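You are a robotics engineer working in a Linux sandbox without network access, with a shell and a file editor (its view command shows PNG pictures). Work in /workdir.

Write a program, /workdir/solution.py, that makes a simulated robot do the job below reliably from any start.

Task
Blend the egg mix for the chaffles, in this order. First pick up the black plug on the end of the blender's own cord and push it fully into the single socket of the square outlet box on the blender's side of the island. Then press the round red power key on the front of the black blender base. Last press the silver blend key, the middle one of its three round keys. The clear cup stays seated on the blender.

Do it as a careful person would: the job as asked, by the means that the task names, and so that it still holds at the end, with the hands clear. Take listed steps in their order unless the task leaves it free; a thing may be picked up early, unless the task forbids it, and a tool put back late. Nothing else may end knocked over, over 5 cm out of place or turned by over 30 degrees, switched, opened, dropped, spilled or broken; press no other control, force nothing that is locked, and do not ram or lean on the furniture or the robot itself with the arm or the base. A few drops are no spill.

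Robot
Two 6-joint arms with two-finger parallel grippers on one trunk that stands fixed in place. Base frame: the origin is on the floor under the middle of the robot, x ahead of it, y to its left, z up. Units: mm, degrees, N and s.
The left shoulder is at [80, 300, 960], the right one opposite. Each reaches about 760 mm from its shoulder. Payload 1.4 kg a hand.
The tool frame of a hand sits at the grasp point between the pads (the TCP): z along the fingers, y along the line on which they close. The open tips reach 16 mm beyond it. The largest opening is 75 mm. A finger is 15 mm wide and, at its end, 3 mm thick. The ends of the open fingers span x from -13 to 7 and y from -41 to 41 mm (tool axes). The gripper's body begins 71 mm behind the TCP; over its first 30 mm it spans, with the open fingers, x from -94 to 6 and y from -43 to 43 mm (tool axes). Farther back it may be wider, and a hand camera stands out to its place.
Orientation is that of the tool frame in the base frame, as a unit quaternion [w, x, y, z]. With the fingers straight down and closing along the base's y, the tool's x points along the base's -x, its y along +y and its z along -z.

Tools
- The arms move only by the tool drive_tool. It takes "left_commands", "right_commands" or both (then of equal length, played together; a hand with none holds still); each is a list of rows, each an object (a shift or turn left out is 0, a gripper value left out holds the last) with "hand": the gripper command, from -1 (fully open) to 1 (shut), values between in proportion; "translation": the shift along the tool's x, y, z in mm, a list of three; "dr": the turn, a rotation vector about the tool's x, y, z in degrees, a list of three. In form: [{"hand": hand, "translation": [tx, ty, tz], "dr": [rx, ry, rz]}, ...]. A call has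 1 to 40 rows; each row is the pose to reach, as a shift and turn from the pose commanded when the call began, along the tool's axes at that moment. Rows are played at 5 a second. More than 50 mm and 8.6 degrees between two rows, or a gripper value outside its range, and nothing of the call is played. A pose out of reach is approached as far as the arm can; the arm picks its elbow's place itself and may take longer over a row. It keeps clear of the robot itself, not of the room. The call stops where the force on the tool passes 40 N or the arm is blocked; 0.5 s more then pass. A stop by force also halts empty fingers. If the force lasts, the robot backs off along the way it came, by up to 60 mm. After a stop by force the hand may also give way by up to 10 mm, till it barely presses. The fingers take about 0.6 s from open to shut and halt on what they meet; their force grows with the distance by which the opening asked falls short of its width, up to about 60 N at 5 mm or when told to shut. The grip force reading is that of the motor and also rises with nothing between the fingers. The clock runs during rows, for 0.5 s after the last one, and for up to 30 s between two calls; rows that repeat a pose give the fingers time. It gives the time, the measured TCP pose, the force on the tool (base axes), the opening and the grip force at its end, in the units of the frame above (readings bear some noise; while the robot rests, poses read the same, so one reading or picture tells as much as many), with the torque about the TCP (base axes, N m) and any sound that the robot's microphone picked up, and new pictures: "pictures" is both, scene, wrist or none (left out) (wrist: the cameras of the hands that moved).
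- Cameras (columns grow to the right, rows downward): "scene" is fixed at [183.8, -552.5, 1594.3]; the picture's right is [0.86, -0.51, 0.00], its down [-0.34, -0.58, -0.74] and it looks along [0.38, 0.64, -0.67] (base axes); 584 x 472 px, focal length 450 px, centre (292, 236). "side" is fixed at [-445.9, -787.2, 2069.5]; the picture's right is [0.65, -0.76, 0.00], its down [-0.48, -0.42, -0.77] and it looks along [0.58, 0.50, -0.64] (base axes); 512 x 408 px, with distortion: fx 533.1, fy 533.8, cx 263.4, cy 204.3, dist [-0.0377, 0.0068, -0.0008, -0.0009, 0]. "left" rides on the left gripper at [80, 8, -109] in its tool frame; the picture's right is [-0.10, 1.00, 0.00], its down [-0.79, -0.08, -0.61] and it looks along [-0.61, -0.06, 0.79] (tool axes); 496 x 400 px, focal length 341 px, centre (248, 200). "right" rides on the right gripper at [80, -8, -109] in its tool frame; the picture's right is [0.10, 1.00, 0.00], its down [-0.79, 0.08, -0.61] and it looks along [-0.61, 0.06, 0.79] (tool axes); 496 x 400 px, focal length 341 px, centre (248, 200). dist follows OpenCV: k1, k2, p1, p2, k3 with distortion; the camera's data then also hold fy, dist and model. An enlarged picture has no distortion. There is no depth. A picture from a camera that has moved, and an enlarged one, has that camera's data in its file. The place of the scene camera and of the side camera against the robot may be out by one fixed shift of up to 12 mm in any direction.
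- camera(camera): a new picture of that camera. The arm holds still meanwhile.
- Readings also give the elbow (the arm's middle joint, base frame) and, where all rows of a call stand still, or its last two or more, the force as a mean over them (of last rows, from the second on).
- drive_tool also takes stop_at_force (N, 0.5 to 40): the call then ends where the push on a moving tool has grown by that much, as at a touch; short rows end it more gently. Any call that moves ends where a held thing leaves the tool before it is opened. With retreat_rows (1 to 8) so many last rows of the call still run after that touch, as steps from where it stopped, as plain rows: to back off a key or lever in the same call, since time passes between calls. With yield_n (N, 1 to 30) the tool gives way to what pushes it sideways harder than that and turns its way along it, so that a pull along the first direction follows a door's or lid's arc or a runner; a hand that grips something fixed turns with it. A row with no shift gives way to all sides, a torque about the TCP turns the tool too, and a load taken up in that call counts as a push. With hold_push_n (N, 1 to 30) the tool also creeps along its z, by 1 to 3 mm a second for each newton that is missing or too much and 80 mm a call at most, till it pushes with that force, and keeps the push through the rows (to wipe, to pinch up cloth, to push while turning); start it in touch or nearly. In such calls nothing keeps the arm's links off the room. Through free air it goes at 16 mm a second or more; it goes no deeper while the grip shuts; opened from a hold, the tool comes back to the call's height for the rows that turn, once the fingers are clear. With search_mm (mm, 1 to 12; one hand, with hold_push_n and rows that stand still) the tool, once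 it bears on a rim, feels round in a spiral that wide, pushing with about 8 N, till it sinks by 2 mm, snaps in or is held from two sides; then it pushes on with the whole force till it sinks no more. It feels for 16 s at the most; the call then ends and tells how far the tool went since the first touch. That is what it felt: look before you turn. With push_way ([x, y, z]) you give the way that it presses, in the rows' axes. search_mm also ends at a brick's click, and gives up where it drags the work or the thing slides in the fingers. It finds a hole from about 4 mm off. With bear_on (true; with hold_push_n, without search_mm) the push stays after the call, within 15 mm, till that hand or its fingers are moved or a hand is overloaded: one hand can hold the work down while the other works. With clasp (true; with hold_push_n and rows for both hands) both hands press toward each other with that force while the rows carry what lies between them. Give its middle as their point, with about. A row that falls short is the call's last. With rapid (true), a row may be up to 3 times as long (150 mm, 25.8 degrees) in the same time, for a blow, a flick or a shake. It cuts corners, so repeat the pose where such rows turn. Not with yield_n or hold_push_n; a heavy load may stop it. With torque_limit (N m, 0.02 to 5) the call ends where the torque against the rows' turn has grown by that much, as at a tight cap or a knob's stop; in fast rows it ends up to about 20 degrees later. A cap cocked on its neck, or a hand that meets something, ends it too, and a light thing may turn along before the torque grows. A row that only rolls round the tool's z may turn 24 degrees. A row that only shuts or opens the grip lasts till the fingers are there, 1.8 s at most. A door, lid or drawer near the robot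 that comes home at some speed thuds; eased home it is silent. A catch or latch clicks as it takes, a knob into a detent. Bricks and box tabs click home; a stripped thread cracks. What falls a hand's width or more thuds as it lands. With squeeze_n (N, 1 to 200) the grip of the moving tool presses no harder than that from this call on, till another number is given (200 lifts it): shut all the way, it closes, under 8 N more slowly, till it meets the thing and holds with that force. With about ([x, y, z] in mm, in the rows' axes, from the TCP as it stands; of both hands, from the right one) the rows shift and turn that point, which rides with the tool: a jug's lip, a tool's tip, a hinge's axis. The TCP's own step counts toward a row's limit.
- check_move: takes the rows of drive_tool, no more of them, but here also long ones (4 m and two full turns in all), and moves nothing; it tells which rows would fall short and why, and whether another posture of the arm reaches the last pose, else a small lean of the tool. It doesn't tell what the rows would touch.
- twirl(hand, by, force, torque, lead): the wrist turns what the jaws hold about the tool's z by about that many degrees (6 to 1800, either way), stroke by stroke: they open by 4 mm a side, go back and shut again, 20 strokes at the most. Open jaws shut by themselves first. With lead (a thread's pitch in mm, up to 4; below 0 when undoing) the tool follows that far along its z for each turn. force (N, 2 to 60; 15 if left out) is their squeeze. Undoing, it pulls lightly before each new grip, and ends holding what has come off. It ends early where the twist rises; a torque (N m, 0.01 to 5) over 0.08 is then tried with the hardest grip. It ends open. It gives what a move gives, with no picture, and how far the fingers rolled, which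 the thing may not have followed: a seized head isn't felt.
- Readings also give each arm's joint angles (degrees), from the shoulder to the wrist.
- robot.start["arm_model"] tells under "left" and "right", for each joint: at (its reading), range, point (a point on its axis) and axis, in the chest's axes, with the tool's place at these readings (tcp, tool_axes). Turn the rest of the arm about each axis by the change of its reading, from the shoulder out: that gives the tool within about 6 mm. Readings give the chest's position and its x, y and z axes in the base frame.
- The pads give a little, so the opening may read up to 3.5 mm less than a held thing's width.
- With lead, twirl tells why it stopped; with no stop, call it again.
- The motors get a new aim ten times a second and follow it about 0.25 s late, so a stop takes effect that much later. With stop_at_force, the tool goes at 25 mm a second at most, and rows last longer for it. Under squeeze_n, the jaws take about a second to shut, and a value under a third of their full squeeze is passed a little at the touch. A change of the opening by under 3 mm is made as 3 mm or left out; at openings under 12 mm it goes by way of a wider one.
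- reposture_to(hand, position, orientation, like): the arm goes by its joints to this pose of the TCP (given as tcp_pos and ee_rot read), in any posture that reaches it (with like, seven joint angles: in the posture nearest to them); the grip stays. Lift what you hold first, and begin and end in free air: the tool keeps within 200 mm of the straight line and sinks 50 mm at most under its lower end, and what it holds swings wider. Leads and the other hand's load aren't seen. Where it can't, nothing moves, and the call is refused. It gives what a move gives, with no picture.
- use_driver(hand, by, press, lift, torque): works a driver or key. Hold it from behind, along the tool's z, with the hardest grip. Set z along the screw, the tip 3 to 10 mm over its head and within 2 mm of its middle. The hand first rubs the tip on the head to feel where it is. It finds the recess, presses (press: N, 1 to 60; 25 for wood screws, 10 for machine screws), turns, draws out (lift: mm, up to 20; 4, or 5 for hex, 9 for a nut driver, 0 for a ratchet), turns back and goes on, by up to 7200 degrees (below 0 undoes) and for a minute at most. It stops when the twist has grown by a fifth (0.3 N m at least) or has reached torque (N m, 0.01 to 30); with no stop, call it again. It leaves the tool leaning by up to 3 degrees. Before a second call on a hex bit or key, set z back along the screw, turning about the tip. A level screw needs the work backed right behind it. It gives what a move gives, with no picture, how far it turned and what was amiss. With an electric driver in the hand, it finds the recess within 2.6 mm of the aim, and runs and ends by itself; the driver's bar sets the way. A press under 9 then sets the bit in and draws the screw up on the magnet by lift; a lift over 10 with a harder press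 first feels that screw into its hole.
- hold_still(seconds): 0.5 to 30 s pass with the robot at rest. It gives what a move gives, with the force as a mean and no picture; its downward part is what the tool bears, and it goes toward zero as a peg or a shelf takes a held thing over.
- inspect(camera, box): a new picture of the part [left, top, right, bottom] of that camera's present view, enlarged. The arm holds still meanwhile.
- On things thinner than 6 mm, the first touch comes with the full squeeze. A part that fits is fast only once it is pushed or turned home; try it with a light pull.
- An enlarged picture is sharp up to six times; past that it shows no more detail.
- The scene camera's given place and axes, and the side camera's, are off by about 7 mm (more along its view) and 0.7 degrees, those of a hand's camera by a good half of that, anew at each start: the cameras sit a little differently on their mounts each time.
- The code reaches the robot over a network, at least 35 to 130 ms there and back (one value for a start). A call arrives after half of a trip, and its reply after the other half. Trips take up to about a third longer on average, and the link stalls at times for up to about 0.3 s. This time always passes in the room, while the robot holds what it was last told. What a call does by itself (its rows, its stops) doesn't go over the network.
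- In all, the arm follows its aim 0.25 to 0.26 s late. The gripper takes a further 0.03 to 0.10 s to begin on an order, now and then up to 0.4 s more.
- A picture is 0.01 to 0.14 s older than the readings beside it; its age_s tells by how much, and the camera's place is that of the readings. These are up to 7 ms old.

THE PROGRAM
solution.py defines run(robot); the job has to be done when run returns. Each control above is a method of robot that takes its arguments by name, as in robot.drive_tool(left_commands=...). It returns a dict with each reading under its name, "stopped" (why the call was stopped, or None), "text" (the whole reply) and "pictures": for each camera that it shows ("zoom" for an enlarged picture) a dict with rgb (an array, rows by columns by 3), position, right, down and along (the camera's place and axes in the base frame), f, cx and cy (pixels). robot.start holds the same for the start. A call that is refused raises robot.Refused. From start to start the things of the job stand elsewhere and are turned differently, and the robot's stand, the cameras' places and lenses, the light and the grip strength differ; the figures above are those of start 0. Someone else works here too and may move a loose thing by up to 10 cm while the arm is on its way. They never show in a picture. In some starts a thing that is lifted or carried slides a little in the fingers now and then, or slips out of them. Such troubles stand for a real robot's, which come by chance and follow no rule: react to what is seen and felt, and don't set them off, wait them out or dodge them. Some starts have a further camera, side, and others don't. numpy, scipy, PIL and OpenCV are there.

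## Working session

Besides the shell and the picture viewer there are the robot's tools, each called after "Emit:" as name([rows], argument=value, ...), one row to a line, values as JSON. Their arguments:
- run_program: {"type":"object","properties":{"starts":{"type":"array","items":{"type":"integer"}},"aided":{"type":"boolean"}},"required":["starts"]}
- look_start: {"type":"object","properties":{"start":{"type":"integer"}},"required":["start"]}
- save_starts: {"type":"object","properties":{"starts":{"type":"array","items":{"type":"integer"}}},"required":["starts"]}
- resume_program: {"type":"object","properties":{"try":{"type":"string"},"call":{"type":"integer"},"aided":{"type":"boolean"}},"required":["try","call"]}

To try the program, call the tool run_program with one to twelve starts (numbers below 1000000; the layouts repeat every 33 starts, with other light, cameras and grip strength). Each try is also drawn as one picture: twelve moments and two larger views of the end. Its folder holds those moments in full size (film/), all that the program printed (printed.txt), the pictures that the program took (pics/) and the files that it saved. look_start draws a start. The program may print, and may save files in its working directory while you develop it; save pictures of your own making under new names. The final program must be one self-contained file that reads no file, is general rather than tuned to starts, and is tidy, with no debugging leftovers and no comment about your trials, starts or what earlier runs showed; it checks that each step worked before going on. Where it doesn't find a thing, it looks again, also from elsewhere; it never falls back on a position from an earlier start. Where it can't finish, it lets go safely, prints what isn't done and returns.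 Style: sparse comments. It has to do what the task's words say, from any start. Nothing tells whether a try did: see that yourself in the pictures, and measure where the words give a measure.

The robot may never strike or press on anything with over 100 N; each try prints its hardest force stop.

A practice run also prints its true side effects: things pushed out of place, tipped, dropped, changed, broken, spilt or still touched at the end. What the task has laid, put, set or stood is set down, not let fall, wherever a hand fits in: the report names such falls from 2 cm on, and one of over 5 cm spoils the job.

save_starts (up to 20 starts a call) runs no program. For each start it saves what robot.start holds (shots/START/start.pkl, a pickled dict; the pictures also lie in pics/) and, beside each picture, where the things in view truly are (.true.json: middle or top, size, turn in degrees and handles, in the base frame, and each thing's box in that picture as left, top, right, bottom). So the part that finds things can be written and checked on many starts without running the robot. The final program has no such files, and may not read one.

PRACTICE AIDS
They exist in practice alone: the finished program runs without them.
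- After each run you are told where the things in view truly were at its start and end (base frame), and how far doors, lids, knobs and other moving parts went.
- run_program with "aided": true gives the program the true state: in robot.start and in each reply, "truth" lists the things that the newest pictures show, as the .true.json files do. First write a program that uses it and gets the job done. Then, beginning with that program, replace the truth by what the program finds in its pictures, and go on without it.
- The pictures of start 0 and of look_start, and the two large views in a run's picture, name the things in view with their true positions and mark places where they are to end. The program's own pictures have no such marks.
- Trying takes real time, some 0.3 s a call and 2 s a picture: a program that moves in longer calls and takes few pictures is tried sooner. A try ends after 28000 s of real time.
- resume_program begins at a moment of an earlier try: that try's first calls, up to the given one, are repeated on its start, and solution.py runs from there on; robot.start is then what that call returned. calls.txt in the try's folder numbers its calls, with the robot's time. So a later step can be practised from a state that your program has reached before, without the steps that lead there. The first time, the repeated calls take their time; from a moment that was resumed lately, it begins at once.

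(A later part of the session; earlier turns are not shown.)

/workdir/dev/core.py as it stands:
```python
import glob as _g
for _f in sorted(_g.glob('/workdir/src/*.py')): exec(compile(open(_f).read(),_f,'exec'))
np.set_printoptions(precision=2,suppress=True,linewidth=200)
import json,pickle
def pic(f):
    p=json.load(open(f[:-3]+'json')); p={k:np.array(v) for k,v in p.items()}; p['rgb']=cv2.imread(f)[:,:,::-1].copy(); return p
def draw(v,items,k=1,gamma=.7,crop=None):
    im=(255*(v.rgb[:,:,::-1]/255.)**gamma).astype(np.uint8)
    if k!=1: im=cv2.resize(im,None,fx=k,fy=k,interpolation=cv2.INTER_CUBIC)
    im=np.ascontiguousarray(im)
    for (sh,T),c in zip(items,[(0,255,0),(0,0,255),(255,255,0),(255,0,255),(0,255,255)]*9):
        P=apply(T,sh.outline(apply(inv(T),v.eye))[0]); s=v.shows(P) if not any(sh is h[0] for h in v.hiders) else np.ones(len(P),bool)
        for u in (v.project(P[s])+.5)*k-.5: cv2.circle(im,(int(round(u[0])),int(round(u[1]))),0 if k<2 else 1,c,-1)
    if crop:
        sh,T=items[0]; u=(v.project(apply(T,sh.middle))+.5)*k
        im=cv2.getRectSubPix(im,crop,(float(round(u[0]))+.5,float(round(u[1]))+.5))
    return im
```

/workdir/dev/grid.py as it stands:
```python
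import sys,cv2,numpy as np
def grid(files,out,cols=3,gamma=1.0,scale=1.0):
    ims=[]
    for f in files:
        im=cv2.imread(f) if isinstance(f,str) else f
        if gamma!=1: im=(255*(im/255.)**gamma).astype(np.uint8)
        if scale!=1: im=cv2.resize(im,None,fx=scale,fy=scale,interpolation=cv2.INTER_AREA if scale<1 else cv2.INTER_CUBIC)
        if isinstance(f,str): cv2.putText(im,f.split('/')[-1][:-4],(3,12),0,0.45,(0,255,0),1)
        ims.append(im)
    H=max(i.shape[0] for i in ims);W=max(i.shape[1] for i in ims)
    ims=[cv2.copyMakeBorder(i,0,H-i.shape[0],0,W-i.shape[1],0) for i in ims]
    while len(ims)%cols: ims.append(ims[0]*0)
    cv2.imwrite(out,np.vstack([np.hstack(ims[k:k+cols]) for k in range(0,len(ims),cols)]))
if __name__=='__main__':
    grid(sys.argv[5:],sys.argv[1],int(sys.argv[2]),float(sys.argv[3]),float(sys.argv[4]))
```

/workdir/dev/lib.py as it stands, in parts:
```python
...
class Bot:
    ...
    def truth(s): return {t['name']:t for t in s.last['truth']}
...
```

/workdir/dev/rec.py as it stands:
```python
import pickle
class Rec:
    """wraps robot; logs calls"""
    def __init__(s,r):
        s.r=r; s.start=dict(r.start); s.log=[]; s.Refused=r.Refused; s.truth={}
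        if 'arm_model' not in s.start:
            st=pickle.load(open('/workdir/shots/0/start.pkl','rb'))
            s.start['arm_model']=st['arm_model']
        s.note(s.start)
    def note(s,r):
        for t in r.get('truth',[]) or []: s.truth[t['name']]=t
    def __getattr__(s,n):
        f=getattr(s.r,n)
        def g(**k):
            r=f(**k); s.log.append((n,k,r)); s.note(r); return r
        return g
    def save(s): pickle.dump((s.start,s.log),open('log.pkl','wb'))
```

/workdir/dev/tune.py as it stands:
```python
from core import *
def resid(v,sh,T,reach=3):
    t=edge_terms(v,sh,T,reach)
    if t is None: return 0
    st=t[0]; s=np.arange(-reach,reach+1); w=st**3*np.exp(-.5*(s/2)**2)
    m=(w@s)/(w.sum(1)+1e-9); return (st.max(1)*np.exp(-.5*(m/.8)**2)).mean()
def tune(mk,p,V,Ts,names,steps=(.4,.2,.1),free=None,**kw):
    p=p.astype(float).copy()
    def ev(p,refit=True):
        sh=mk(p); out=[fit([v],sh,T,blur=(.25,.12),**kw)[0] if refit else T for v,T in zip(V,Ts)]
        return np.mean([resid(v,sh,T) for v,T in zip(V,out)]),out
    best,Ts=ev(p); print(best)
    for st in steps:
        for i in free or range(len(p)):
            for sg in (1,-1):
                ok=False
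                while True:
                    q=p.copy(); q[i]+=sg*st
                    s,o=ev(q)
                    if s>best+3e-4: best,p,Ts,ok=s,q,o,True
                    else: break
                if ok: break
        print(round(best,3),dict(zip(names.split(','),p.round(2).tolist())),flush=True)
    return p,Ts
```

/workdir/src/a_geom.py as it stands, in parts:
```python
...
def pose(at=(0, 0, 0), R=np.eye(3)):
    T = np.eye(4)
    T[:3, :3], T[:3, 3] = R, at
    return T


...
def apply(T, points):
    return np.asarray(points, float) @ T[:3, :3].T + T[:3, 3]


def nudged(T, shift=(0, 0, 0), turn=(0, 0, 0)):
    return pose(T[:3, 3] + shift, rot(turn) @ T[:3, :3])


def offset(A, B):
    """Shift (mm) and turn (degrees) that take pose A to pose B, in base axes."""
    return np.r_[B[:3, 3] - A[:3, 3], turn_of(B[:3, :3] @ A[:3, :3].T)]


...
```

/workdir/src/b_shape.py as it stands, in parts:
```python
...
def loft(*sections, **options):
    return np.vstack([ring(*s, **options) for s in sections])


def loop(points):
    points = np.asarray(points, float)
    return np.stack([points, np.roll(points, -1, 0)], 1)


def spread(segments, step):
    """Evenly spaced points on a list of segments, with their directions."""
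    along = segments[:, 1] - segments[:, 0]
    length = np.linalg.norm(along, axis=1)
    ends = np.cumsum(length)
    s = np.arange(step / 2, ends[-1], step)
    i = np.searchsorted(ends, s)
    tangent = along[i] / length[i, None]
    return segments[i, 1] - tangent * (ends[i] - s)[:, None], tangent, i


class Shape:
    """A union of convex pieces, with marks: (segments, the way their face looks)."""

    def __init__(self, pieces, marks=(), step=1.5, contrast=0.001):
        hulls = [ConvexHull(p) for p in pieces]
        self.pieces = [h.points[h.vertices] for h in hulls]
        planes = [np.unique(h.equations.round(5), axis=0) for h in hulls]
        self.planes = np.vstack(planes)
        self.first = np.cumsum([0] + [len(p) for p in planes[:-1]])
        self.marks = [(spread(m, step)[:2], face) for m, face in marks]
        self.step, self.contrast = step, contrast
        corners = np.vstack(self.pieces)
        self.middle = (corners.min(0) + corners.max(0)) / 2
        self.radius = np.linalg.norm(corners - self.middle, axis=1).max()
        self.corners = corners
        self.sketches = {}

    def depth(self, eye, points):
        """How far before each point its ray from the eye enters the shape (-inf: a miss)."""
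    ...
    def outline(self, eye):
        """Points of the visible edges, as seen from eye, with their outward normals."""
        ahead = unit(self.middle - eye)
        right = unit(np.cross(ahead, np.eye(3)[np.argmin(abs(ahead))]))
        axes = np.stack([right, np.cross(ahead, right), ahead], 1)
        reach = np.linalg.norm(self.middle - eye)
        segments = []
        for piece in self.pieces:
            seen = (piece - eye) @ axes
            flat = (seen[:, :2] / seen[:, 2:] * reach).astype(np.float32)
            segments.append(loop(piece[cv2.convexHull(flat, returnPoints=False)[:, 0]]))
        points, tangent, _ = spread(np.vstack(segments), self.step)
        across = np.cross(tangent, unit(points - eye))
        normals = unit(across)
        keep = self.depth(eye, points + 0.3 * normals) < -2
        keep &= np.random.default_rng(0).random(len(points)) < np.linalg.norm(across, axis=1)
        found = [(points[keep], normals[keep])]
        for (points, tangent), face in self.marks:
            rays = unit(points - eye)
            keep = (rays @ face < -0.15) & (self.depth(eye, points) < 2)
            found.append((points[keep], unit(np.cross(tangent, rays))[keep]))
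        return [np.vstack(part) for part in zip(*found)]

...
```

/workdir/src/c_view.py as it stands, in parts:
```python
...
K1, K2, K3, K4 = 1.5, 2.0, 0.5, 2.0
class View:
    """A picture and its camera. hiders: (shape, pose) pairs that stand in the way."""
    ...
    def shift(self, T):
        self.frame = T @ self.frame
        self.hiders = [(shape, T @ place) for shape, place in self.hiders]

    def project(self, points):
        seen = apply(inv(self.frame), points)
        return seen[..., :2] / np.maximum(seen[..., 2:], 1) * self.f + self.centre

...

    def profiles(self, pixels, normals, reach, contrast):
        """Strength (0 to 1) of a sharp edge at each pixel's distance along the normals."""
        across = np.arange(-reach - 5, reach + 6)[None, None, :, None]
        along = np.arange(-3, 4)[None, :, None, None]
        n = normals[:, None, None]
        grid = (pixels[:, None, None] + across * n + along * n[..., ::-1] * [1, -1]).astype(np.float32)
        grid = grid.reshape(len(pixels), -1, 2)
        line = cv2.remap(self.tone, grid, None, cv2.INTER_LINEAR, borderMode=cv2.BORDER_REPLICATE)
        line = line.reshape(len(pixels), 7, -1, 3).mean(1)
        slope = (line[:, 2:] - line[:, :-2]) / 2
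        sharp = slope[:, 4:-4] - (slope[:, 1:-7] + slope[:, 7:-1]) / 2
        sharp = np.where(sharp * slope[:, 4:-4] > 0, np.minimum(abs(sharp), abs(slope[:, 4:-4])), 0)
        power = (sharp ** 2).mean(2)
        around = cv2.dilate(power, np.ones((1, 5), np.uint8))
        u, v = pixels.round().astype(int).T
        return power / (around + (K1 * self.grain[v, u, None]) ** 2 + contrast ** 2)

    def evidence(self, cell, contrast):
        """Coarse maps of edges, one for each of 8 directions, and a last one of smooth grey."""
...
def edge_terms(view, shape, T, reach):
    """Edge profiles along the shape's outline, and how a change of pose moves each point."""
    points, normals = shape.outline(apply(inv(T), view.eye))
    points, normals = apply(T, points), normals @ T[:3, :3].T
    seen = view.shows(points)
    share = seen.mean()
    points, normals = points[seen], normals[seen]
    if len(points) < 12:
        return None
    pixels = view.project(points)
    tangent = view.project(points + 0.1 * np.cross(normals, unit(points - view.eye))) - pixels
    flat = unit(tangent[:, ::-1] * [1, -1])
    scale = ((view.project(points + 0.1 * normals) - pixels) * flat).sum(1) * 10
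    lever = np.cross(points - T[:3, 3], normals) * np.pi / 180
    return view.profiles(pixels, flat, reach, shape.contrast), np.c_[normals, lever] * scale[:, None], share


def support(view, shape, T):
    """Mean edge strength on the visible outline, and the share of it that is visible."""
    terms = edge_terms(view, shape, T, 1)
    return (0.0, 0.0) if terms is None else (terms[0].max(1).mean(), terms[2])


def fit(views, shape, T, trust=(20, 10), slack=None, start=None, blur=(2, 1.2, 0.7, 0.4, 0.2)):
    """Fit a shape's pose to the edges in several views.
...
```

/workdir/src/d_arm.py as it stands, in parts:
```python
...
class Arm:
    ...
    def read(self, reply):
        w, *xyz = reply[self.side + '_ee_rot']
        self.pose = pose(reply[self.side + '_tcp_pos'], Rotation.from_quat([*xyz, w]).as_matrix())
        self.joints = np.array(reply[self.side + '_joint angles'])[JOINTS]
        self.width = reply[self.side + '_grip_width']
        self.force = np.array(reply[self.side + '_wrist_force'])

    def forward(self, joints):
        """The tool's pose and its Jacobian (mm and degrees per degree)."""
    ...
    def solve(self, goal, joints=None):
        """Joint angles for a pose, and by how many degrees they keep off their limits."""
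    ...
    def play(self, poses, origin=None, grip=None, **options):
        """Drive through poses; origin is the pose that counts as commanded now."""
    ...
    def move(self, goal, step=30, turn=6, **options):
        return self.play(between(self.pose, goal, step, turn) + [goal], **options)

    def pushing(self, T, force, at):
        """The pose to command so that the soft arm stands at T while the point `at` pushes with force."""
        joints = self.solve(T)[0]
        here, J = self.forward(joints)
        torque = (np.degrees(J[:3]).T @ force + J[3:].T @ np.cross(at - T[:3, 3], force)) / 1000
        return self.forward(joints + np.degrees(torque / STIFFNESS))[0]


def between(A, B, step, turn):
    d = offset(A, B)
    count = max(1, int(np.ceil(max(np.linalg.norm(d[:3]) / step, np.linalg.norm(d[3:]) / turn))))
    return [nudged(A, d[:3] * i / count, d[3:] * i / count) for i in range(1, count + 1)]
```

View /workdir/view/a.png

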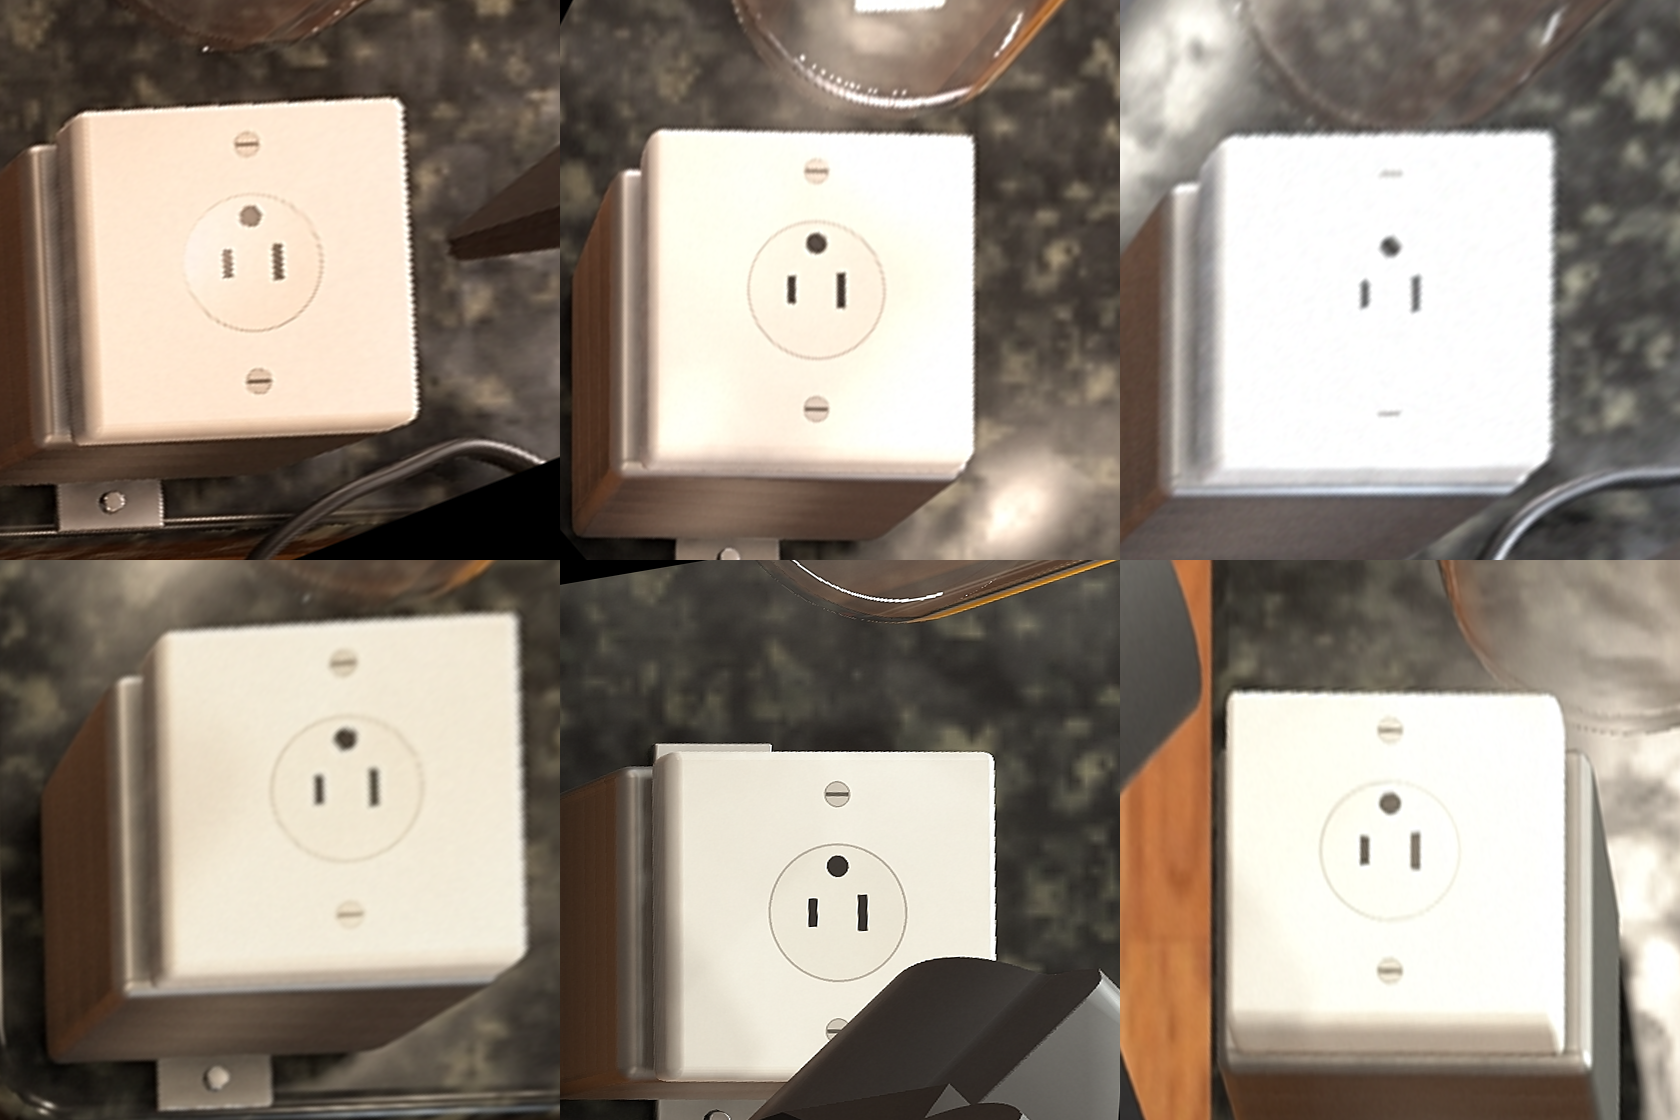

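```bash
cd /workdir; python - <<'E'
import re
s=open('src/b_shape.py').read()
s=s.replace('''    """A union of convex pieces, with marks: (segments, the way their face looks)."""

    def __init__(self, pieces, marks=(), step=1.5, contrast=0.001):''','''    """A union of convex pieces, with marks: (segments, the way their face looks).

    A light shape is brighter than what lies round it and than its marks. Its outline below floor is left out.
    """

    def __init__(self, pieces, marks=(), step=1.5, contrast=0.001, light=False, floor=-np.inf):''')
s=s.replace("self.step, self.contrast = step, contrast","self.step, self.contrast, self.light, self.floor = step, contrast, light, floor")
s=s.replace("keep = self.depth(eye, points + 0.3 * normals) < -2\n","keep = (self.depth(eye, points + 0.3 * normals) < -2) & (points[:, 2] > self.floor)\n")
s=s.replace('''def spread(''','''def oblong(x, y, a, b):
    return loop([(x - a, y - b, 0), (x + a, y - b, 0), (x + a, y + b, 0), (x - a, y + b, 0)])


def circle(x, y, r, z=0):
    angle = np.arange(32) * np.pi / 16
    return loop(np.c_[x + r * np.cos(angle), y + r * np.sin(angle), np.full(32, z)])


def spread(''')
open('src/b_shape.py','w').write(s)
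s=open('src/c_view.py').read()
s=s.replace("def profiles(self, pixels, normals, reach, contrast):","def profiles(self, pixels, normals, reach, shape):")
s=s.replace("""        power = (sharp ** 2).mean(2)
""","""        power = (sharp ** 2).mean(2)
        if shape.light:
            power *= slope[:, 4:-4].sum(2) < 0
""")
s=s.replace("(K1 * self.grain[v, u, None]) ** 2 + contrast ** 2)\n\n    def evidence","(K1 * self.grain[v, u, None]) ** 2 + shape.contrast ** 2)\n\n    def evidence")
s=s.replace("""    scale = ((view.project(points + 0.1 * normals) - pixels) * flat).sum(1) * 10
""","""    scale = ((view.project(points + 0.1 * normals) - pixels) * flat).sum(1) * 10
    flat, scale = flat * np.sign(scale)[:, None], abs(scale)
""")
s=s.replace("view.profiles(pixels, flat, reach, shape.contrast)","view.profiles(pixels, flat, reach, shape)")
open('src/c_view.py','w').write(s)
E
cat > dev/sockfit.py <<'E'
import sys; sys.path.insert(0,'/workdir/dev')
from tune import *
from grid import grid
def mk(p):
    r,rc,ax,ay,sx,w,l1,l2,gy,gr,cy,cr,rr,rw=p
    arc=np.linspace(0,np.pi/2,5)
    body=loft((-45,ax,ay,rc),*[(r*np.sin(t)-r,ax-r+r*np.cos(t),ay-r+r*np.cos(t),max(rc-r+r*np.cos(t),.01)) for t in arc],steps=4)
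    M=[oblong(sx,0,w,l1),oblong(-sx,0,w,l2),circle(0,gy,gr),circle(0,0,rr+rw),circle(0,0,rr-rw)[:,::-1]]
    for s in(-1,1): M+=[circle(0,s*cy,cr),oblong(0,s*cy,2.8,.4)]
    return Shape([body],[(np.vstack(M),Z)],step=1.2,contrast=.004,light=True,floor=-7)
p0=np.array([4,4,42,42,6.3,1.1,4.4,3.4,11.8,2.6,30,3.2,17.2,.25])
def blobs(v,z=959):
    k=2.; g=np.stack(np.meshgrid(np.arange(400,800,k),np.arange(100,550,k)),-1); P=np.dstack([g,np.full(g.shape[:2],z)])
    im=cv2.remap(v.rgb,v.project(P).astype(np.float32),None,cv2.INTER_LINEAR).min(2)
    out=[]
    for th in range(60,250,20):
        m=cv2.morphologyEx((im>th).astype(np.uint8),cv2.MORPH_OPEN,np.ones((5,5)))
        for c in cv2.findContours(m,cv2.RETR_EXTERNAL,cv2.CHAIN_APPROX_SIMPLE)[0]:
            (x,y),(a,b),ang=cv2.minAreaRect(c)
            if 30<min(a,b) and max(a,b)<58 and cv2.contourArea(c)>.8*a*b: out.append(pose([400+k*x,100+k*y,z],rot(Z*ang)))
    return out
if __name__=='__main__':
    fs=[('008_start0/pics/010',(589,243)),('008_start27/pics/010',(554,349)),('008_start13/pics/010',(660,313)),('008_start9/pics/010',(589,313)),('006_start1/pics/022',(589,313)),('006_start1/pics/024',(589,313)),('003_start1/pics/002',(589,313)),('003_start1/pics/005',(589,313))]
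    V=[View(pic(f'runs/{f}_zoom.png')) for f,_ in fs]
    sh=mk(p0); Ts=[]
    for v,(_,c) in zip(V,fs):
        T0=pose([*c,959],rot(Z*-45)); best=[]
        for i in range(-4,5):
          for j in range(-4,5):
            T=nudged(T0,v.frame[:3,:2]@[i*4,j*4])
            T,_=fit([v],sh,T,trust=(10,3),blur=(3,2,1.2,.7,.4,.2)); best.append((support(v,sh,T)[0],T))
        s,T=max(best,key=lambda b:b[0]); Ts.append(T); print(s,offset(T0,T),np.sort([b[0] for b in best])[::-8],len(blobs(v)))
    p,Ts=tune(mk,p0,V,Ts,'r,rc,ax,ay,sx,w,l1,l2,gy,gr,cy,cr,rr,rw',steps=(.5,.2,.1),free=[0,1,3,4,5,6,7,8,9,10,11,12])
    sh=mk(p)
    for T,(_,c),v in zip(Ts,fs,V): print(support(v,sh,T),offset(pose([*c,959],rot(Z*-45)),T))
    pickle.dump((fs,Ts,p),open('dev/sf.pkl','wb'))
    grid([draw(v,[(sh,T)],k=1,crop=(460,400)) for v,T in zip(V,Ts)],'view/a.png',4)
E
time python dev/sockfit.py
```

```text
0.88828117 [-0.38  7.51 -1.16 -0.5   0.06  2.47] [0.89 0.89 0.42 0.35 0.32 0.28 0.27 0.26 0.23 0.21 0.13] 7
0.95635265 [-5.34  2.44 -0.59  0.4   0.72 -0.25] [0.96 0.96 0.41 0.32 0.31 0.29 0.27 0.25 0.25 0.24 0.15] 6
0.5202756 [-4.94 -0.82  0.63 -0.38 -0.9  -0.12] [0.52 0.41 0.36 0.33 0.32 0.3  0.28 0.26 0.25 0.23 0.19] 6
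0.8991505 [ 5.77 -2.   11.88 -1.86 -1.29  1.07] [0.9  0.9  0.4  0.3  0.25 0.2  0.17 0.16 0.15 0.14 0.11] 6
0.77282006 [ 3.22  1.34 -2.39 -1.15  0.37  0.65] [0.77 0.75 0.68 0.52 0.4  0.35 0.3  0.26 0.23 0.22 0.16] 0
0.8278121 [-2.99  5.33 21.19  2.16 -0.66  0.05] [0.83 0.68 0.31 0.26 0.23 0.22 0.21 0.2  0.18 0.16 0.12] 0
0.89097524 [ -8.41 -15.21  -7.    -0.63   0.51  -0.1 ] [0.89 0.89 0.25 0.24 0.23 0.21 0.2  0.18 0.16 0.13 0.1 ] 0
0.8914686 [-5.02 -2.45  2.    0.26  0.13 -0.07] [0.89 0.89 0.4  0.3  0.29 0.26 0.24 0.23 0.22 0.17 0.14] 3
0.640996877299668
0.655 {'r': 5.0, 'rc': 5.5, 'ax': 42.0, 'ay': 42.0, 'sx': 6.3, 'w': 1.1, 'l1': 4.4, 'l2': 3.4, 'gy': 11.8, 'gr': 2.6, 'cy': 30.0, 'cr': 2.7, 'rr': 17.2, 'rw': 0.25}
0.665 {'r': 5.0, 'rc': 5.7, 'ax': 42.0, 'ay': 42.0, 'sx': 6.3, 'w': 1.1, 'l1': 4.4, 'l2': 3.4, 'gy': 11.6, 'gr': 2.4, 'cy': 29.2, 'cr': 2.9, 'rr': 17.2, 'rw': 0.25}
0.668 {'r': 5.0, 'rc': 5.7, 'ax': 42.0, 'ay': 41.9, 'sx': 6.2, 'w': 1.2, 'l1': 4.4, 'l2': 3.4, 'gy': 11.6, 'gr': 2.4, 'cy': 29.3, 'cr': 2.9, 'rr': 17.2, 'rw': 0.25}
(np.float32(0.884976), np.float64(1.0)) [-3.3   8.33  1.41 -0.41 -0.    2.57]
(np.float32(0.9605367), np.float64(1.0)) [-7.43  2.09  1.58  0.74  0.59 -0.02]
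(np.float32(0.5222384), np.float64(1.0)) [-11.    -0.57   4.64  -0.41  -0.94  -0.16]
(np.float32(0.8901414), np.float64(1.0)) [ 2.6  -1.84 14.44 -1.75 -1.35  1.17]
(np.float32(0.7755376), np.float64(1.0)) [ 1.76 -0.01 -1.92 -1.13  0.39  0.82]
(np.float32(0.8374906), np.float64(1.0)) [-4.64  1.01 22.35  2.33 -0.72 -0.35]
(np.float32(0.87172455), np.float64(1.0)) [-11.12 -13.7   -3.05  -0.53   0.28  -0.14]
(np.float32(0.8956449), np.float64(1.0)) [-8.01 -7.4   6.41  0.53 -0.21 -0.2 ]
real	0m50.223s
user	0m46.825s
sys	0m0.558s
```

View /workdir/view/a.png

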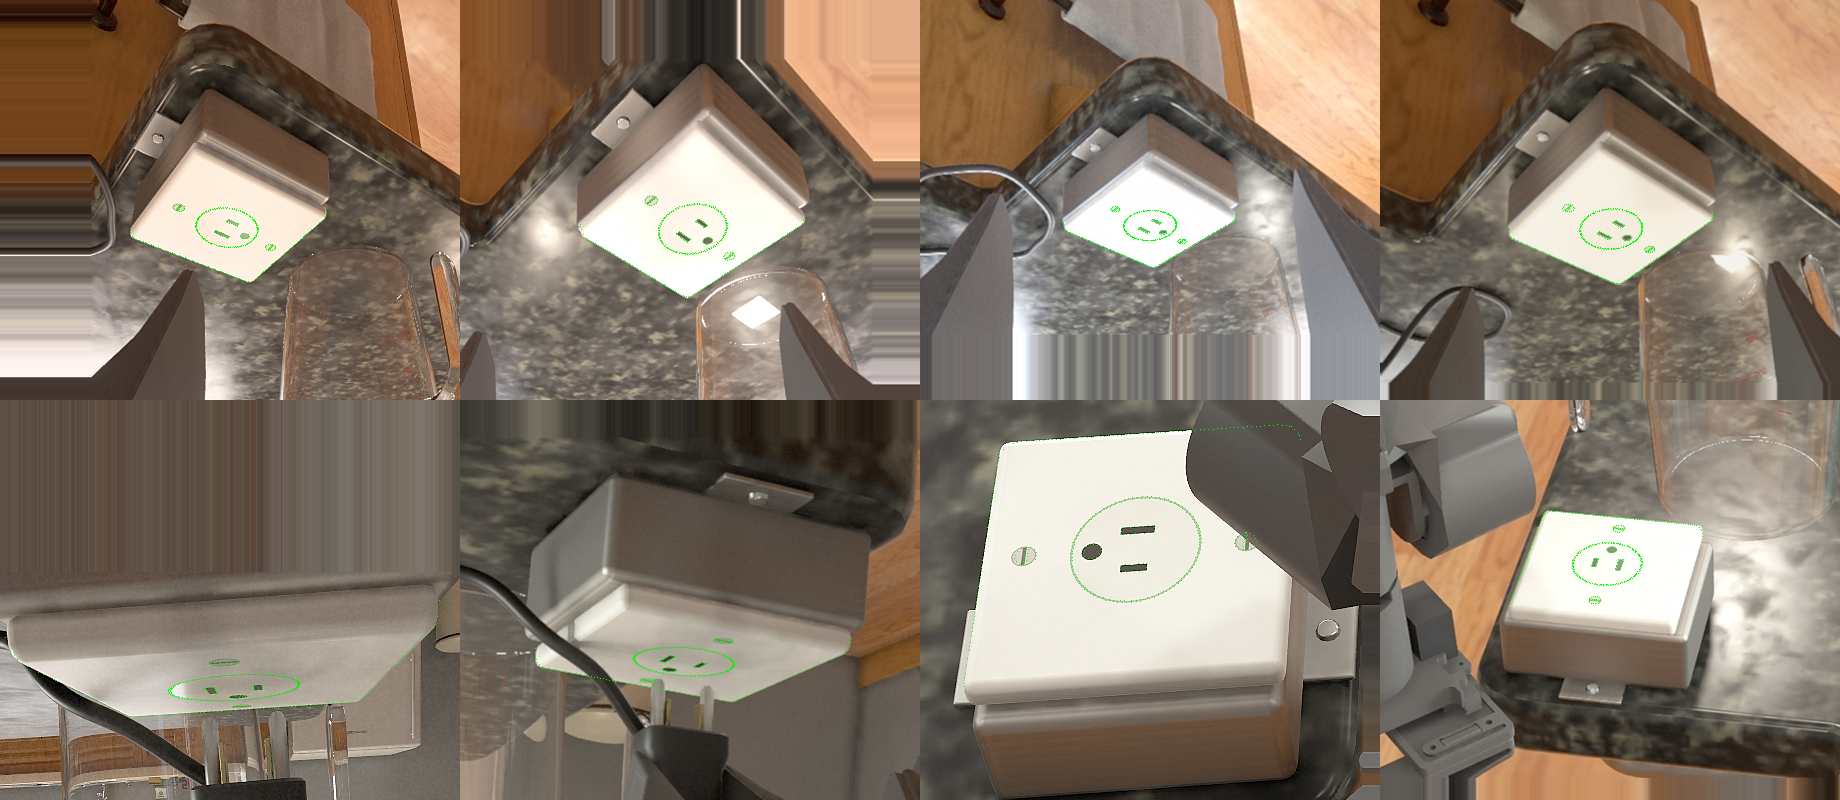

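```bash
cd /workdir; cat > src/bb_things.py <<'E'
# ------------------------------------------------------------------ things

def plug_shape():
    """Origin: the middle of the face that bears the pins. z: toward the cord. x: from pin to pin."""
    pieces = [loft((0, 15, 9, 4.4), (1, 16, 10, 5.4), (7.6, 16, 10, 5.4), (13.7, 13.5, 9.9, 4.9)),
              loft((13.7, 13.5, 9.9, 4.9), (27.9, 14, 10.2, 5.4), (36, 6.6, 7, 5)),
              loft((36, 6, 6, 6), (48, 3.9, 3.9, 3.9))]
    for side in (-1, 1):
        pieces.append(loft((0, 2.4, 2.4, 2.4), (-17, 2.4, 2.4, 2.4), (-19, 1.2, 1.2, 1.2), at=(9.5 * side, 0), steps=4))
        pieces.append(loft((0, 0.75, 3.2, 0), (-12, 0.75, 3.2, 0), at=(6.35 * side, 0), steps=1))
    return Shape(pieces, step=1.0)


def socket_shape():
    """Origin: the middle of the plate's top. x: from slot to slot. y: toward the earth hole."""
    arc = np.linspace(0, np.pi / 2, 5)
    top = [(5 * np.sin(t) - 5, 38 + 5 * np.cos(t), 38 + 5 * np.cos(t), 0.7 + 5 * np.cos(t)) for t in arc]
    marks = [oblong(6.35, 0, 1.15, 4.45), oblong(-6.35, 0, 1.15, 3.45), circle(0, 11.9, 2.5),
             circle(0, 0, 17.8), circle(0, 0, 17.3)[:, ::-1]]
    for y in (-30, 30):
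        marks += [circle(0, y, 3), oblong(0, y, 2.8, 0.4)]
    return Shape([loft((-45, 43, 43, 5.7), *top, steps=4)], [(np.vstack(marks), Z)], 1.2, 0.004, light=True, floor=-7)


PLUG, SOCKET = plug_shape(), socket_shape()
E
mv src/bb_things.py src/cc_things.py
cat > dev/exp.py <<'E'
from core import *
from rec import Rec
def zoom(r,cam,at,size,hiders=()):
    v=View(r.camera(camera=cam)['pictures'][cam]); u=v.project(at)
    h=min(max(size*v.f/np.linalg.norm(at-v.eye)/v.size[1],1/6),1)*v.size/2
    u=np.clip(u,h,v.size-h)
    return View(r.inspect(camera=cam,box=[int(x) for x in np.r_[u-h,u+h].round()])['pictures']['zoom'],hiders)
def search(v,sh,T,n,step,**k):
    best=[]
    for i in range(-n,n+1):
        for j in range(-n,n+1):
            A,_=fit([v],sh,nudged(T,v.frame[:3,:2]@[i*step,j*step]),blur=(3,2,1.2,.7,.4,.2),**k); best.append((support(v,sh,A)[0],A))
    return max(best,key=lambda b:b[0])
E
cat > solution.py <<'E'
import sys; sys.path.insert(0,'/workdir/dev')
from exp import *
def run(robot):
    r=Rec(robot); L=Arm(r,'left')
    S=pose([589,313,959],rot(Z*-45))
    L.move(nudged(L.pose,Z*15)); aim=L.pose.copy()
    reg={}; grip=[None]
    def see(tag=''):
        V=[]
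        for cam,size in(('left',95),('right',110)):
            arm=Arm(r,cam); arm.read(r.log[-1][2] if r.log[-1][0]=='drive_tool' else [l for l in r.log if l[0]=='drive_tool'][-1][2])
            v=zoom(r,cam,S[:3,3]+Z*25,size)
            if cam not in reg: s,T=search(v,SOCKET,S,3 if cam=='left' else 6,4,trust=(10,3))
            else:
                T=fit([v],SOCKET,reg[cam],trust=(10,3),blur=(3,2,1.2,.7,.4,.2))[0]; s=support(v,SOCKET,T)[0]
                if s<.5: s,T=search(v,SOCKET,reg[cam],2,4,trust=(10,3))
            reg[cam]=T; v.shift(S@inv(T)); V.append(v); tag+=f' s{s:.2f}'
        H=S@inv(reg['left'])@L.pose
        if grip[0] is None: s,P=search(V[0],PLUG,pose(H[:3,3]-Z*17,S[:3,:3]),3,3,trust=(10,6))
        else: P=fit(V[:1],PLUG,H@grip[0],trust=(10,6),blur=(3,2,1.2,.7,.4,.2))[0]
        P2,own=fit(V,PLUG,P,trust=(10,6),slack=[(.1,.1),(.2,.2)],blur=(3,2,1.2,.7,.4,.2))
        grip[0]=inv(H)@P
        t=r.truth['blender plug']
        print(tag,'mono',offset(S,P),'two',offset(S,P2),[round(float(support(v,PLUG,T)[0]),2) for v,T in zip(V,own)],'true',np.array(t['centre'])-S[:3,3]-Z*14.5,t['yaw'],t['tilt'])
        return P2
    def approach(goal):
        nonlocal aim
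        q=L.solve(goal)[0]
        L.play([L.forward(q+np.array([2,-2.5,-2.5,3,3,3])*h)[0] for h in (1,1,.75,.5,.25,.1,0,0)],aim); aim=goal
    approach(aim)
    for i in range(4):
        P=see(); G=nudged(S,Z*22)
        M=G@inv(P); tip=apply(P,-Z*19)
        if i<3: approach(M@aim)
    base=aim.copy(); T0=L.pose.copy()
    for F,dz in ((3,3),(6,5),(10,8),(15,10),(20,12),(25,14),(30,16),(15,20),(0,22)):
        goal=L.pushing(nudged(base,-Z*dz),-Z*F,tip-Z*dz)
        rep=L.play(between(aim,goal,8,1.5)+[goal],aim); aim=goal
        print('F',F,offset(T0,L.pose),L.force,rep['stopped'],L.joints); see('   ')
    r.save()
E
```

```text
(no output)
```

Emit:
resume_program(try="006_start1", call=17, aided=true)

```text
start 1: the program ran to its end; ended at 74 s after 66 calls; force stops 0; side effects: blender plug is still touched; picture: runs/010_start1/film.png
truly, at the start (base frame, mm): blender plug middle [625.0, 89.0, 947.0], turned -90.0 degrees; socket middle [589.0, 313.0, 948.0], turned 135.0 degrees; power key middle [620.0, -86.0, 1016.0], slid to -0.0 (shut 0.0, open 2.0); blend key middle [647.0, -110.0, 1016.0], slid to -0.0 (shut 0.0, open 2.0); blender cord middle [667.0, 132.0, 937.0]; measuring jug middle [712.0, 387.0, 986.0], turned 135.0 degrees; pulse key middle [674.0, -134.0, 1016.0], slid to -0.0 (shut 0.0, open 2.0); blender base middle [704.0, -38.0, 1020.0], turned 139.0 degrees
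truly, at the end (base frame, mm): blender plug middle [606.0, 317.0, 1095.0], turned -44.0 degrees; socket middle [589.0, 313.0, 948.0], turned 135.0 degrees; power key middle [620.0, -86.0, 1016.0], slid to -0.0 (shut 0.0, open 2.0); blend key middle [647.0, -110.0, 1016.0], slid to -0.0 (shut 0.0, open 2.0); blender cord middle [645.0, 208.0, 1011.0]; measuring jug middle [712.0, 387.0, 986.0], turned 135.0 degrees; pulse key middle [674.0, -134.0, 1016.0], slid to -0.0 (shut 0.0, open 2.0); blender lid middle [721.0, -25.0, 1107.0], turned 139.0 degrees; blender base middle [704.0, -38.0, 1020.0], turned 139.0 degrees; blender cup middle [721.0, -25.0, 1195.0], turned 139.0 degrees
truly, parts that move: power key slides from 0 (shut) to 2 (open) mm: -0 at the start, -0 to -0 on the way, -0 at the end; blend key slides from 0 (shut) to 2 (open) mm: -0 at the start, -0 to -0 on the way, -0 at the end; pulse key slides from 0 (shut) to 2 (open) mm: -0 at the start, -0 to -0 on the way, -0 at the end
3.5] -45.0 0
 s0.74 s0.80 mono [-0.6   0.16 20.36  0.46 -0.57 -1.04] two [-0.57  0.21 20.32  0.18 -0.12 -0.56] [0.84, 0.8] true [-1.   0.  20.5] -46.0 0
F 3 [ 0.7   0.   -6.3  -0.56  0.72 -0.31] [-2.2  0.6  2. ] None [  9.1  28.8  79.2  29.5 132.2  36.6]
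    s0.74 s0.77 mono [ 0.54  0.81 14.39  0.62 -0.82 -1.91] two [ 0.06  0.42 14.24 -0.14  0.01 -0.61] [0.78, 0.67] true [ 0.   1.  14.5] -46.0 1
F 6 [ 0.4   0.   -8.8  -0.5   0.69 -0.13] [ 1.3 -0.6  8. ] None [  9.2  28.9  79.5  29.2 132.3  36.8]
    s0.79 s0.69 mono [-0.03  0.32 12.6  -0.53  0.14 -1.91] two [ 0.06  0.42 12.56 -0.73  0.49 -1.07] [0.75, 0.65] true [ 0.   1.  12.5] -46.0 1
F 10 [  0.3   -0.5  -16.5   -0.72   1.37  -0.27] [-0.3 -0.2  9.5] None [  9.2  29.5  80.1  28.8 132.1  36.9]
    s0.86 s0.61 mono [ 0.47  0.62  6.09 -0.62  0.57 -1.53] two [ 0.18  0.43  6.01 -0.99  1.05 -0.72] [0.68, 0.58] true [0.  1.  6.5] -46.0 1
F 15 [ -1.    -0.5  -19.4   -0.7    1.71  -0.02] [ 0.6 -1.2 15.6] None [  9.2  29.5  80.5  28.7 132.1  37. ]
    s0.87 s0.58 mono [ 1.25  1.39  5.11 -0.75  0.43 -0.44] two [ 0.38  0.83  4.99 -1.28  1.37  1.21] [0.64, 0.55] true [0.  1.  5.5] -45.0 1
F 20 [  0.8   -0.3  -15.8    0.16   0.23   0.56] [-0.2 -1.3  1.3] stopped in row 6 (left hand): the arm was blocked; the commanded pose is now the measured one [  9.5  29.2  81.1  27.2 133.5  37.1]
    s0.86 s0.56 mono [ 0.78  1.17  4.7   0.81 -0.97 -0.4 ] two [ 0.33  0.87  4.58  0.49 -0.49  0.78] [0.65, 0.55] true [0.  0.  4.5] -45.0 0
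F 25 [  1.1   -0.4  -16.8   -0.82   1.27   0.52] [-5.5  0.2  4.2] None [  9.2  29.9  79.4  29.5 132.4  37.7]
    s0.82 s0.56 mono [ 0.7   1.    4.66 -0.18  0.44  0.93] two [ 0.49  0.95  4.57 -0.39  1.05  2.03] [0.64, 0.55] true [0.  1.  4.5] -45.0 1
F 30 [  1.2   -0.6  -18.4   -1.01   2.4    0.57] [-5.3 -0.1  9.8] None [  9.1  30.8  77.7  31.5 132.2  38. ]
    s0.97 s0.57 mono [ 0.91  0.63  4.67  0.65  0.17 -0.09] two [ 1.08  1.1   4.77  1.65 -0.72  1.76] [0.66, 0.5] true [1.  1.  4.5] -45.0 2
F 15 [  0.5   -0.3  -14.8    0.3   -0.88   0.1 ] [ 4.4 -2.5  0. ] None [  9.6  28.3  83.   24.7 133.6  36.4]
    s0.86 s0.55 mono [ 0.55  1.1   4.58  0.45 -1.14 -1.26] two [ 0.13  0.83  4.52  0.36 -0.93 -0.06] [0.64, 0.52] true [0.  0.  4.5] -45.0 1
F 0 [ 16.     1.2   89.7    1.82 -21.8    1.98] [-2.7  0.5 -1.3] None [ 10.6  19.3  86.8   6.7 138.9  32.6]
    s0.00 s0.93 mono [ 14.46   5.85 127.5   -2.14 -19.32   0.9 ] two [ 14.46   5.85 127.51  -2.26 -19.19   0.92] [0.93, 0.0] true [ 17.    4.  121.5] -44.0 21
```

```bash
cd /workdir; ls runs/010_start1/pics | grep zoom.png | tr '\n' ' '; F=$(ls runs/010_start1/pics/*zoom.png); set -- $F; python dev/grid.py view/a.png 3 0.7 1.2 ${7} ${15} ${21} ${8} ${16} ${22}; head -5 runs/010_start1/printed.txt
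```

```text
026_zoom.png 029_zoom.png 033_zoom.png 035_zoom.png 038_zoom.png 040_zoom.png 044_zoom.png 046_zoom.png 049_zoom.png 051_zoom.png 054_zoom.png 056_zoom.png 060_zoom.png 062_zoom.png 065_zoom.png 067_zoom.png 071_zoom.png 073_zoom.png 076_zoom.png 078_zoom.png 081_zoom.png 083_zoom.png 087_zoom.png 089_zoom.png 093_zoom.png 095_zoom.png  s0.87 s0.92 mono [-3.29 -2.13 42.92  1.41 -4.28  1.61] two [-3.29 -2.18 42.77  0.59 -3.02  1.02] [0.88, 0.88] true [-4.  -2.  42.5] -44.0 4
 s0.79 s0.84 mono [ 1.38  0.3  23.35  0.77 -1.2   0.  ] two [ 1.31  0.24 23.34  0.49 -0.74 -0.03] [0.83, 0.81] true [ 1.   0.  23.5] -45.0 1
 s0.80 s0.84 mono [ 0.23 -0.01 22.82  0.19 -0.66 -0.39] two [ 0.16 -0.04 22.8  -0.12 -0.15  0.32] [0.82, 0.8] true [ 0.   0.  23.5] -45.0 0
 s0.74 s0.80 mono [-0.6   0.16 20.36  0.46 -0.57 -1.04] two [-0.57  0.21 20.32  0.18 -0.12 -0.56] [0.84, 0.8] true [-1.   0.  20.5] -46.0 0
F 3 [ 0.7   0.   -6.3  -0.56  0.72 -0.31] [-2.2  0.6  2. ] None [  9.1  28.8  79.2  29.5 132.2  36.6]
```

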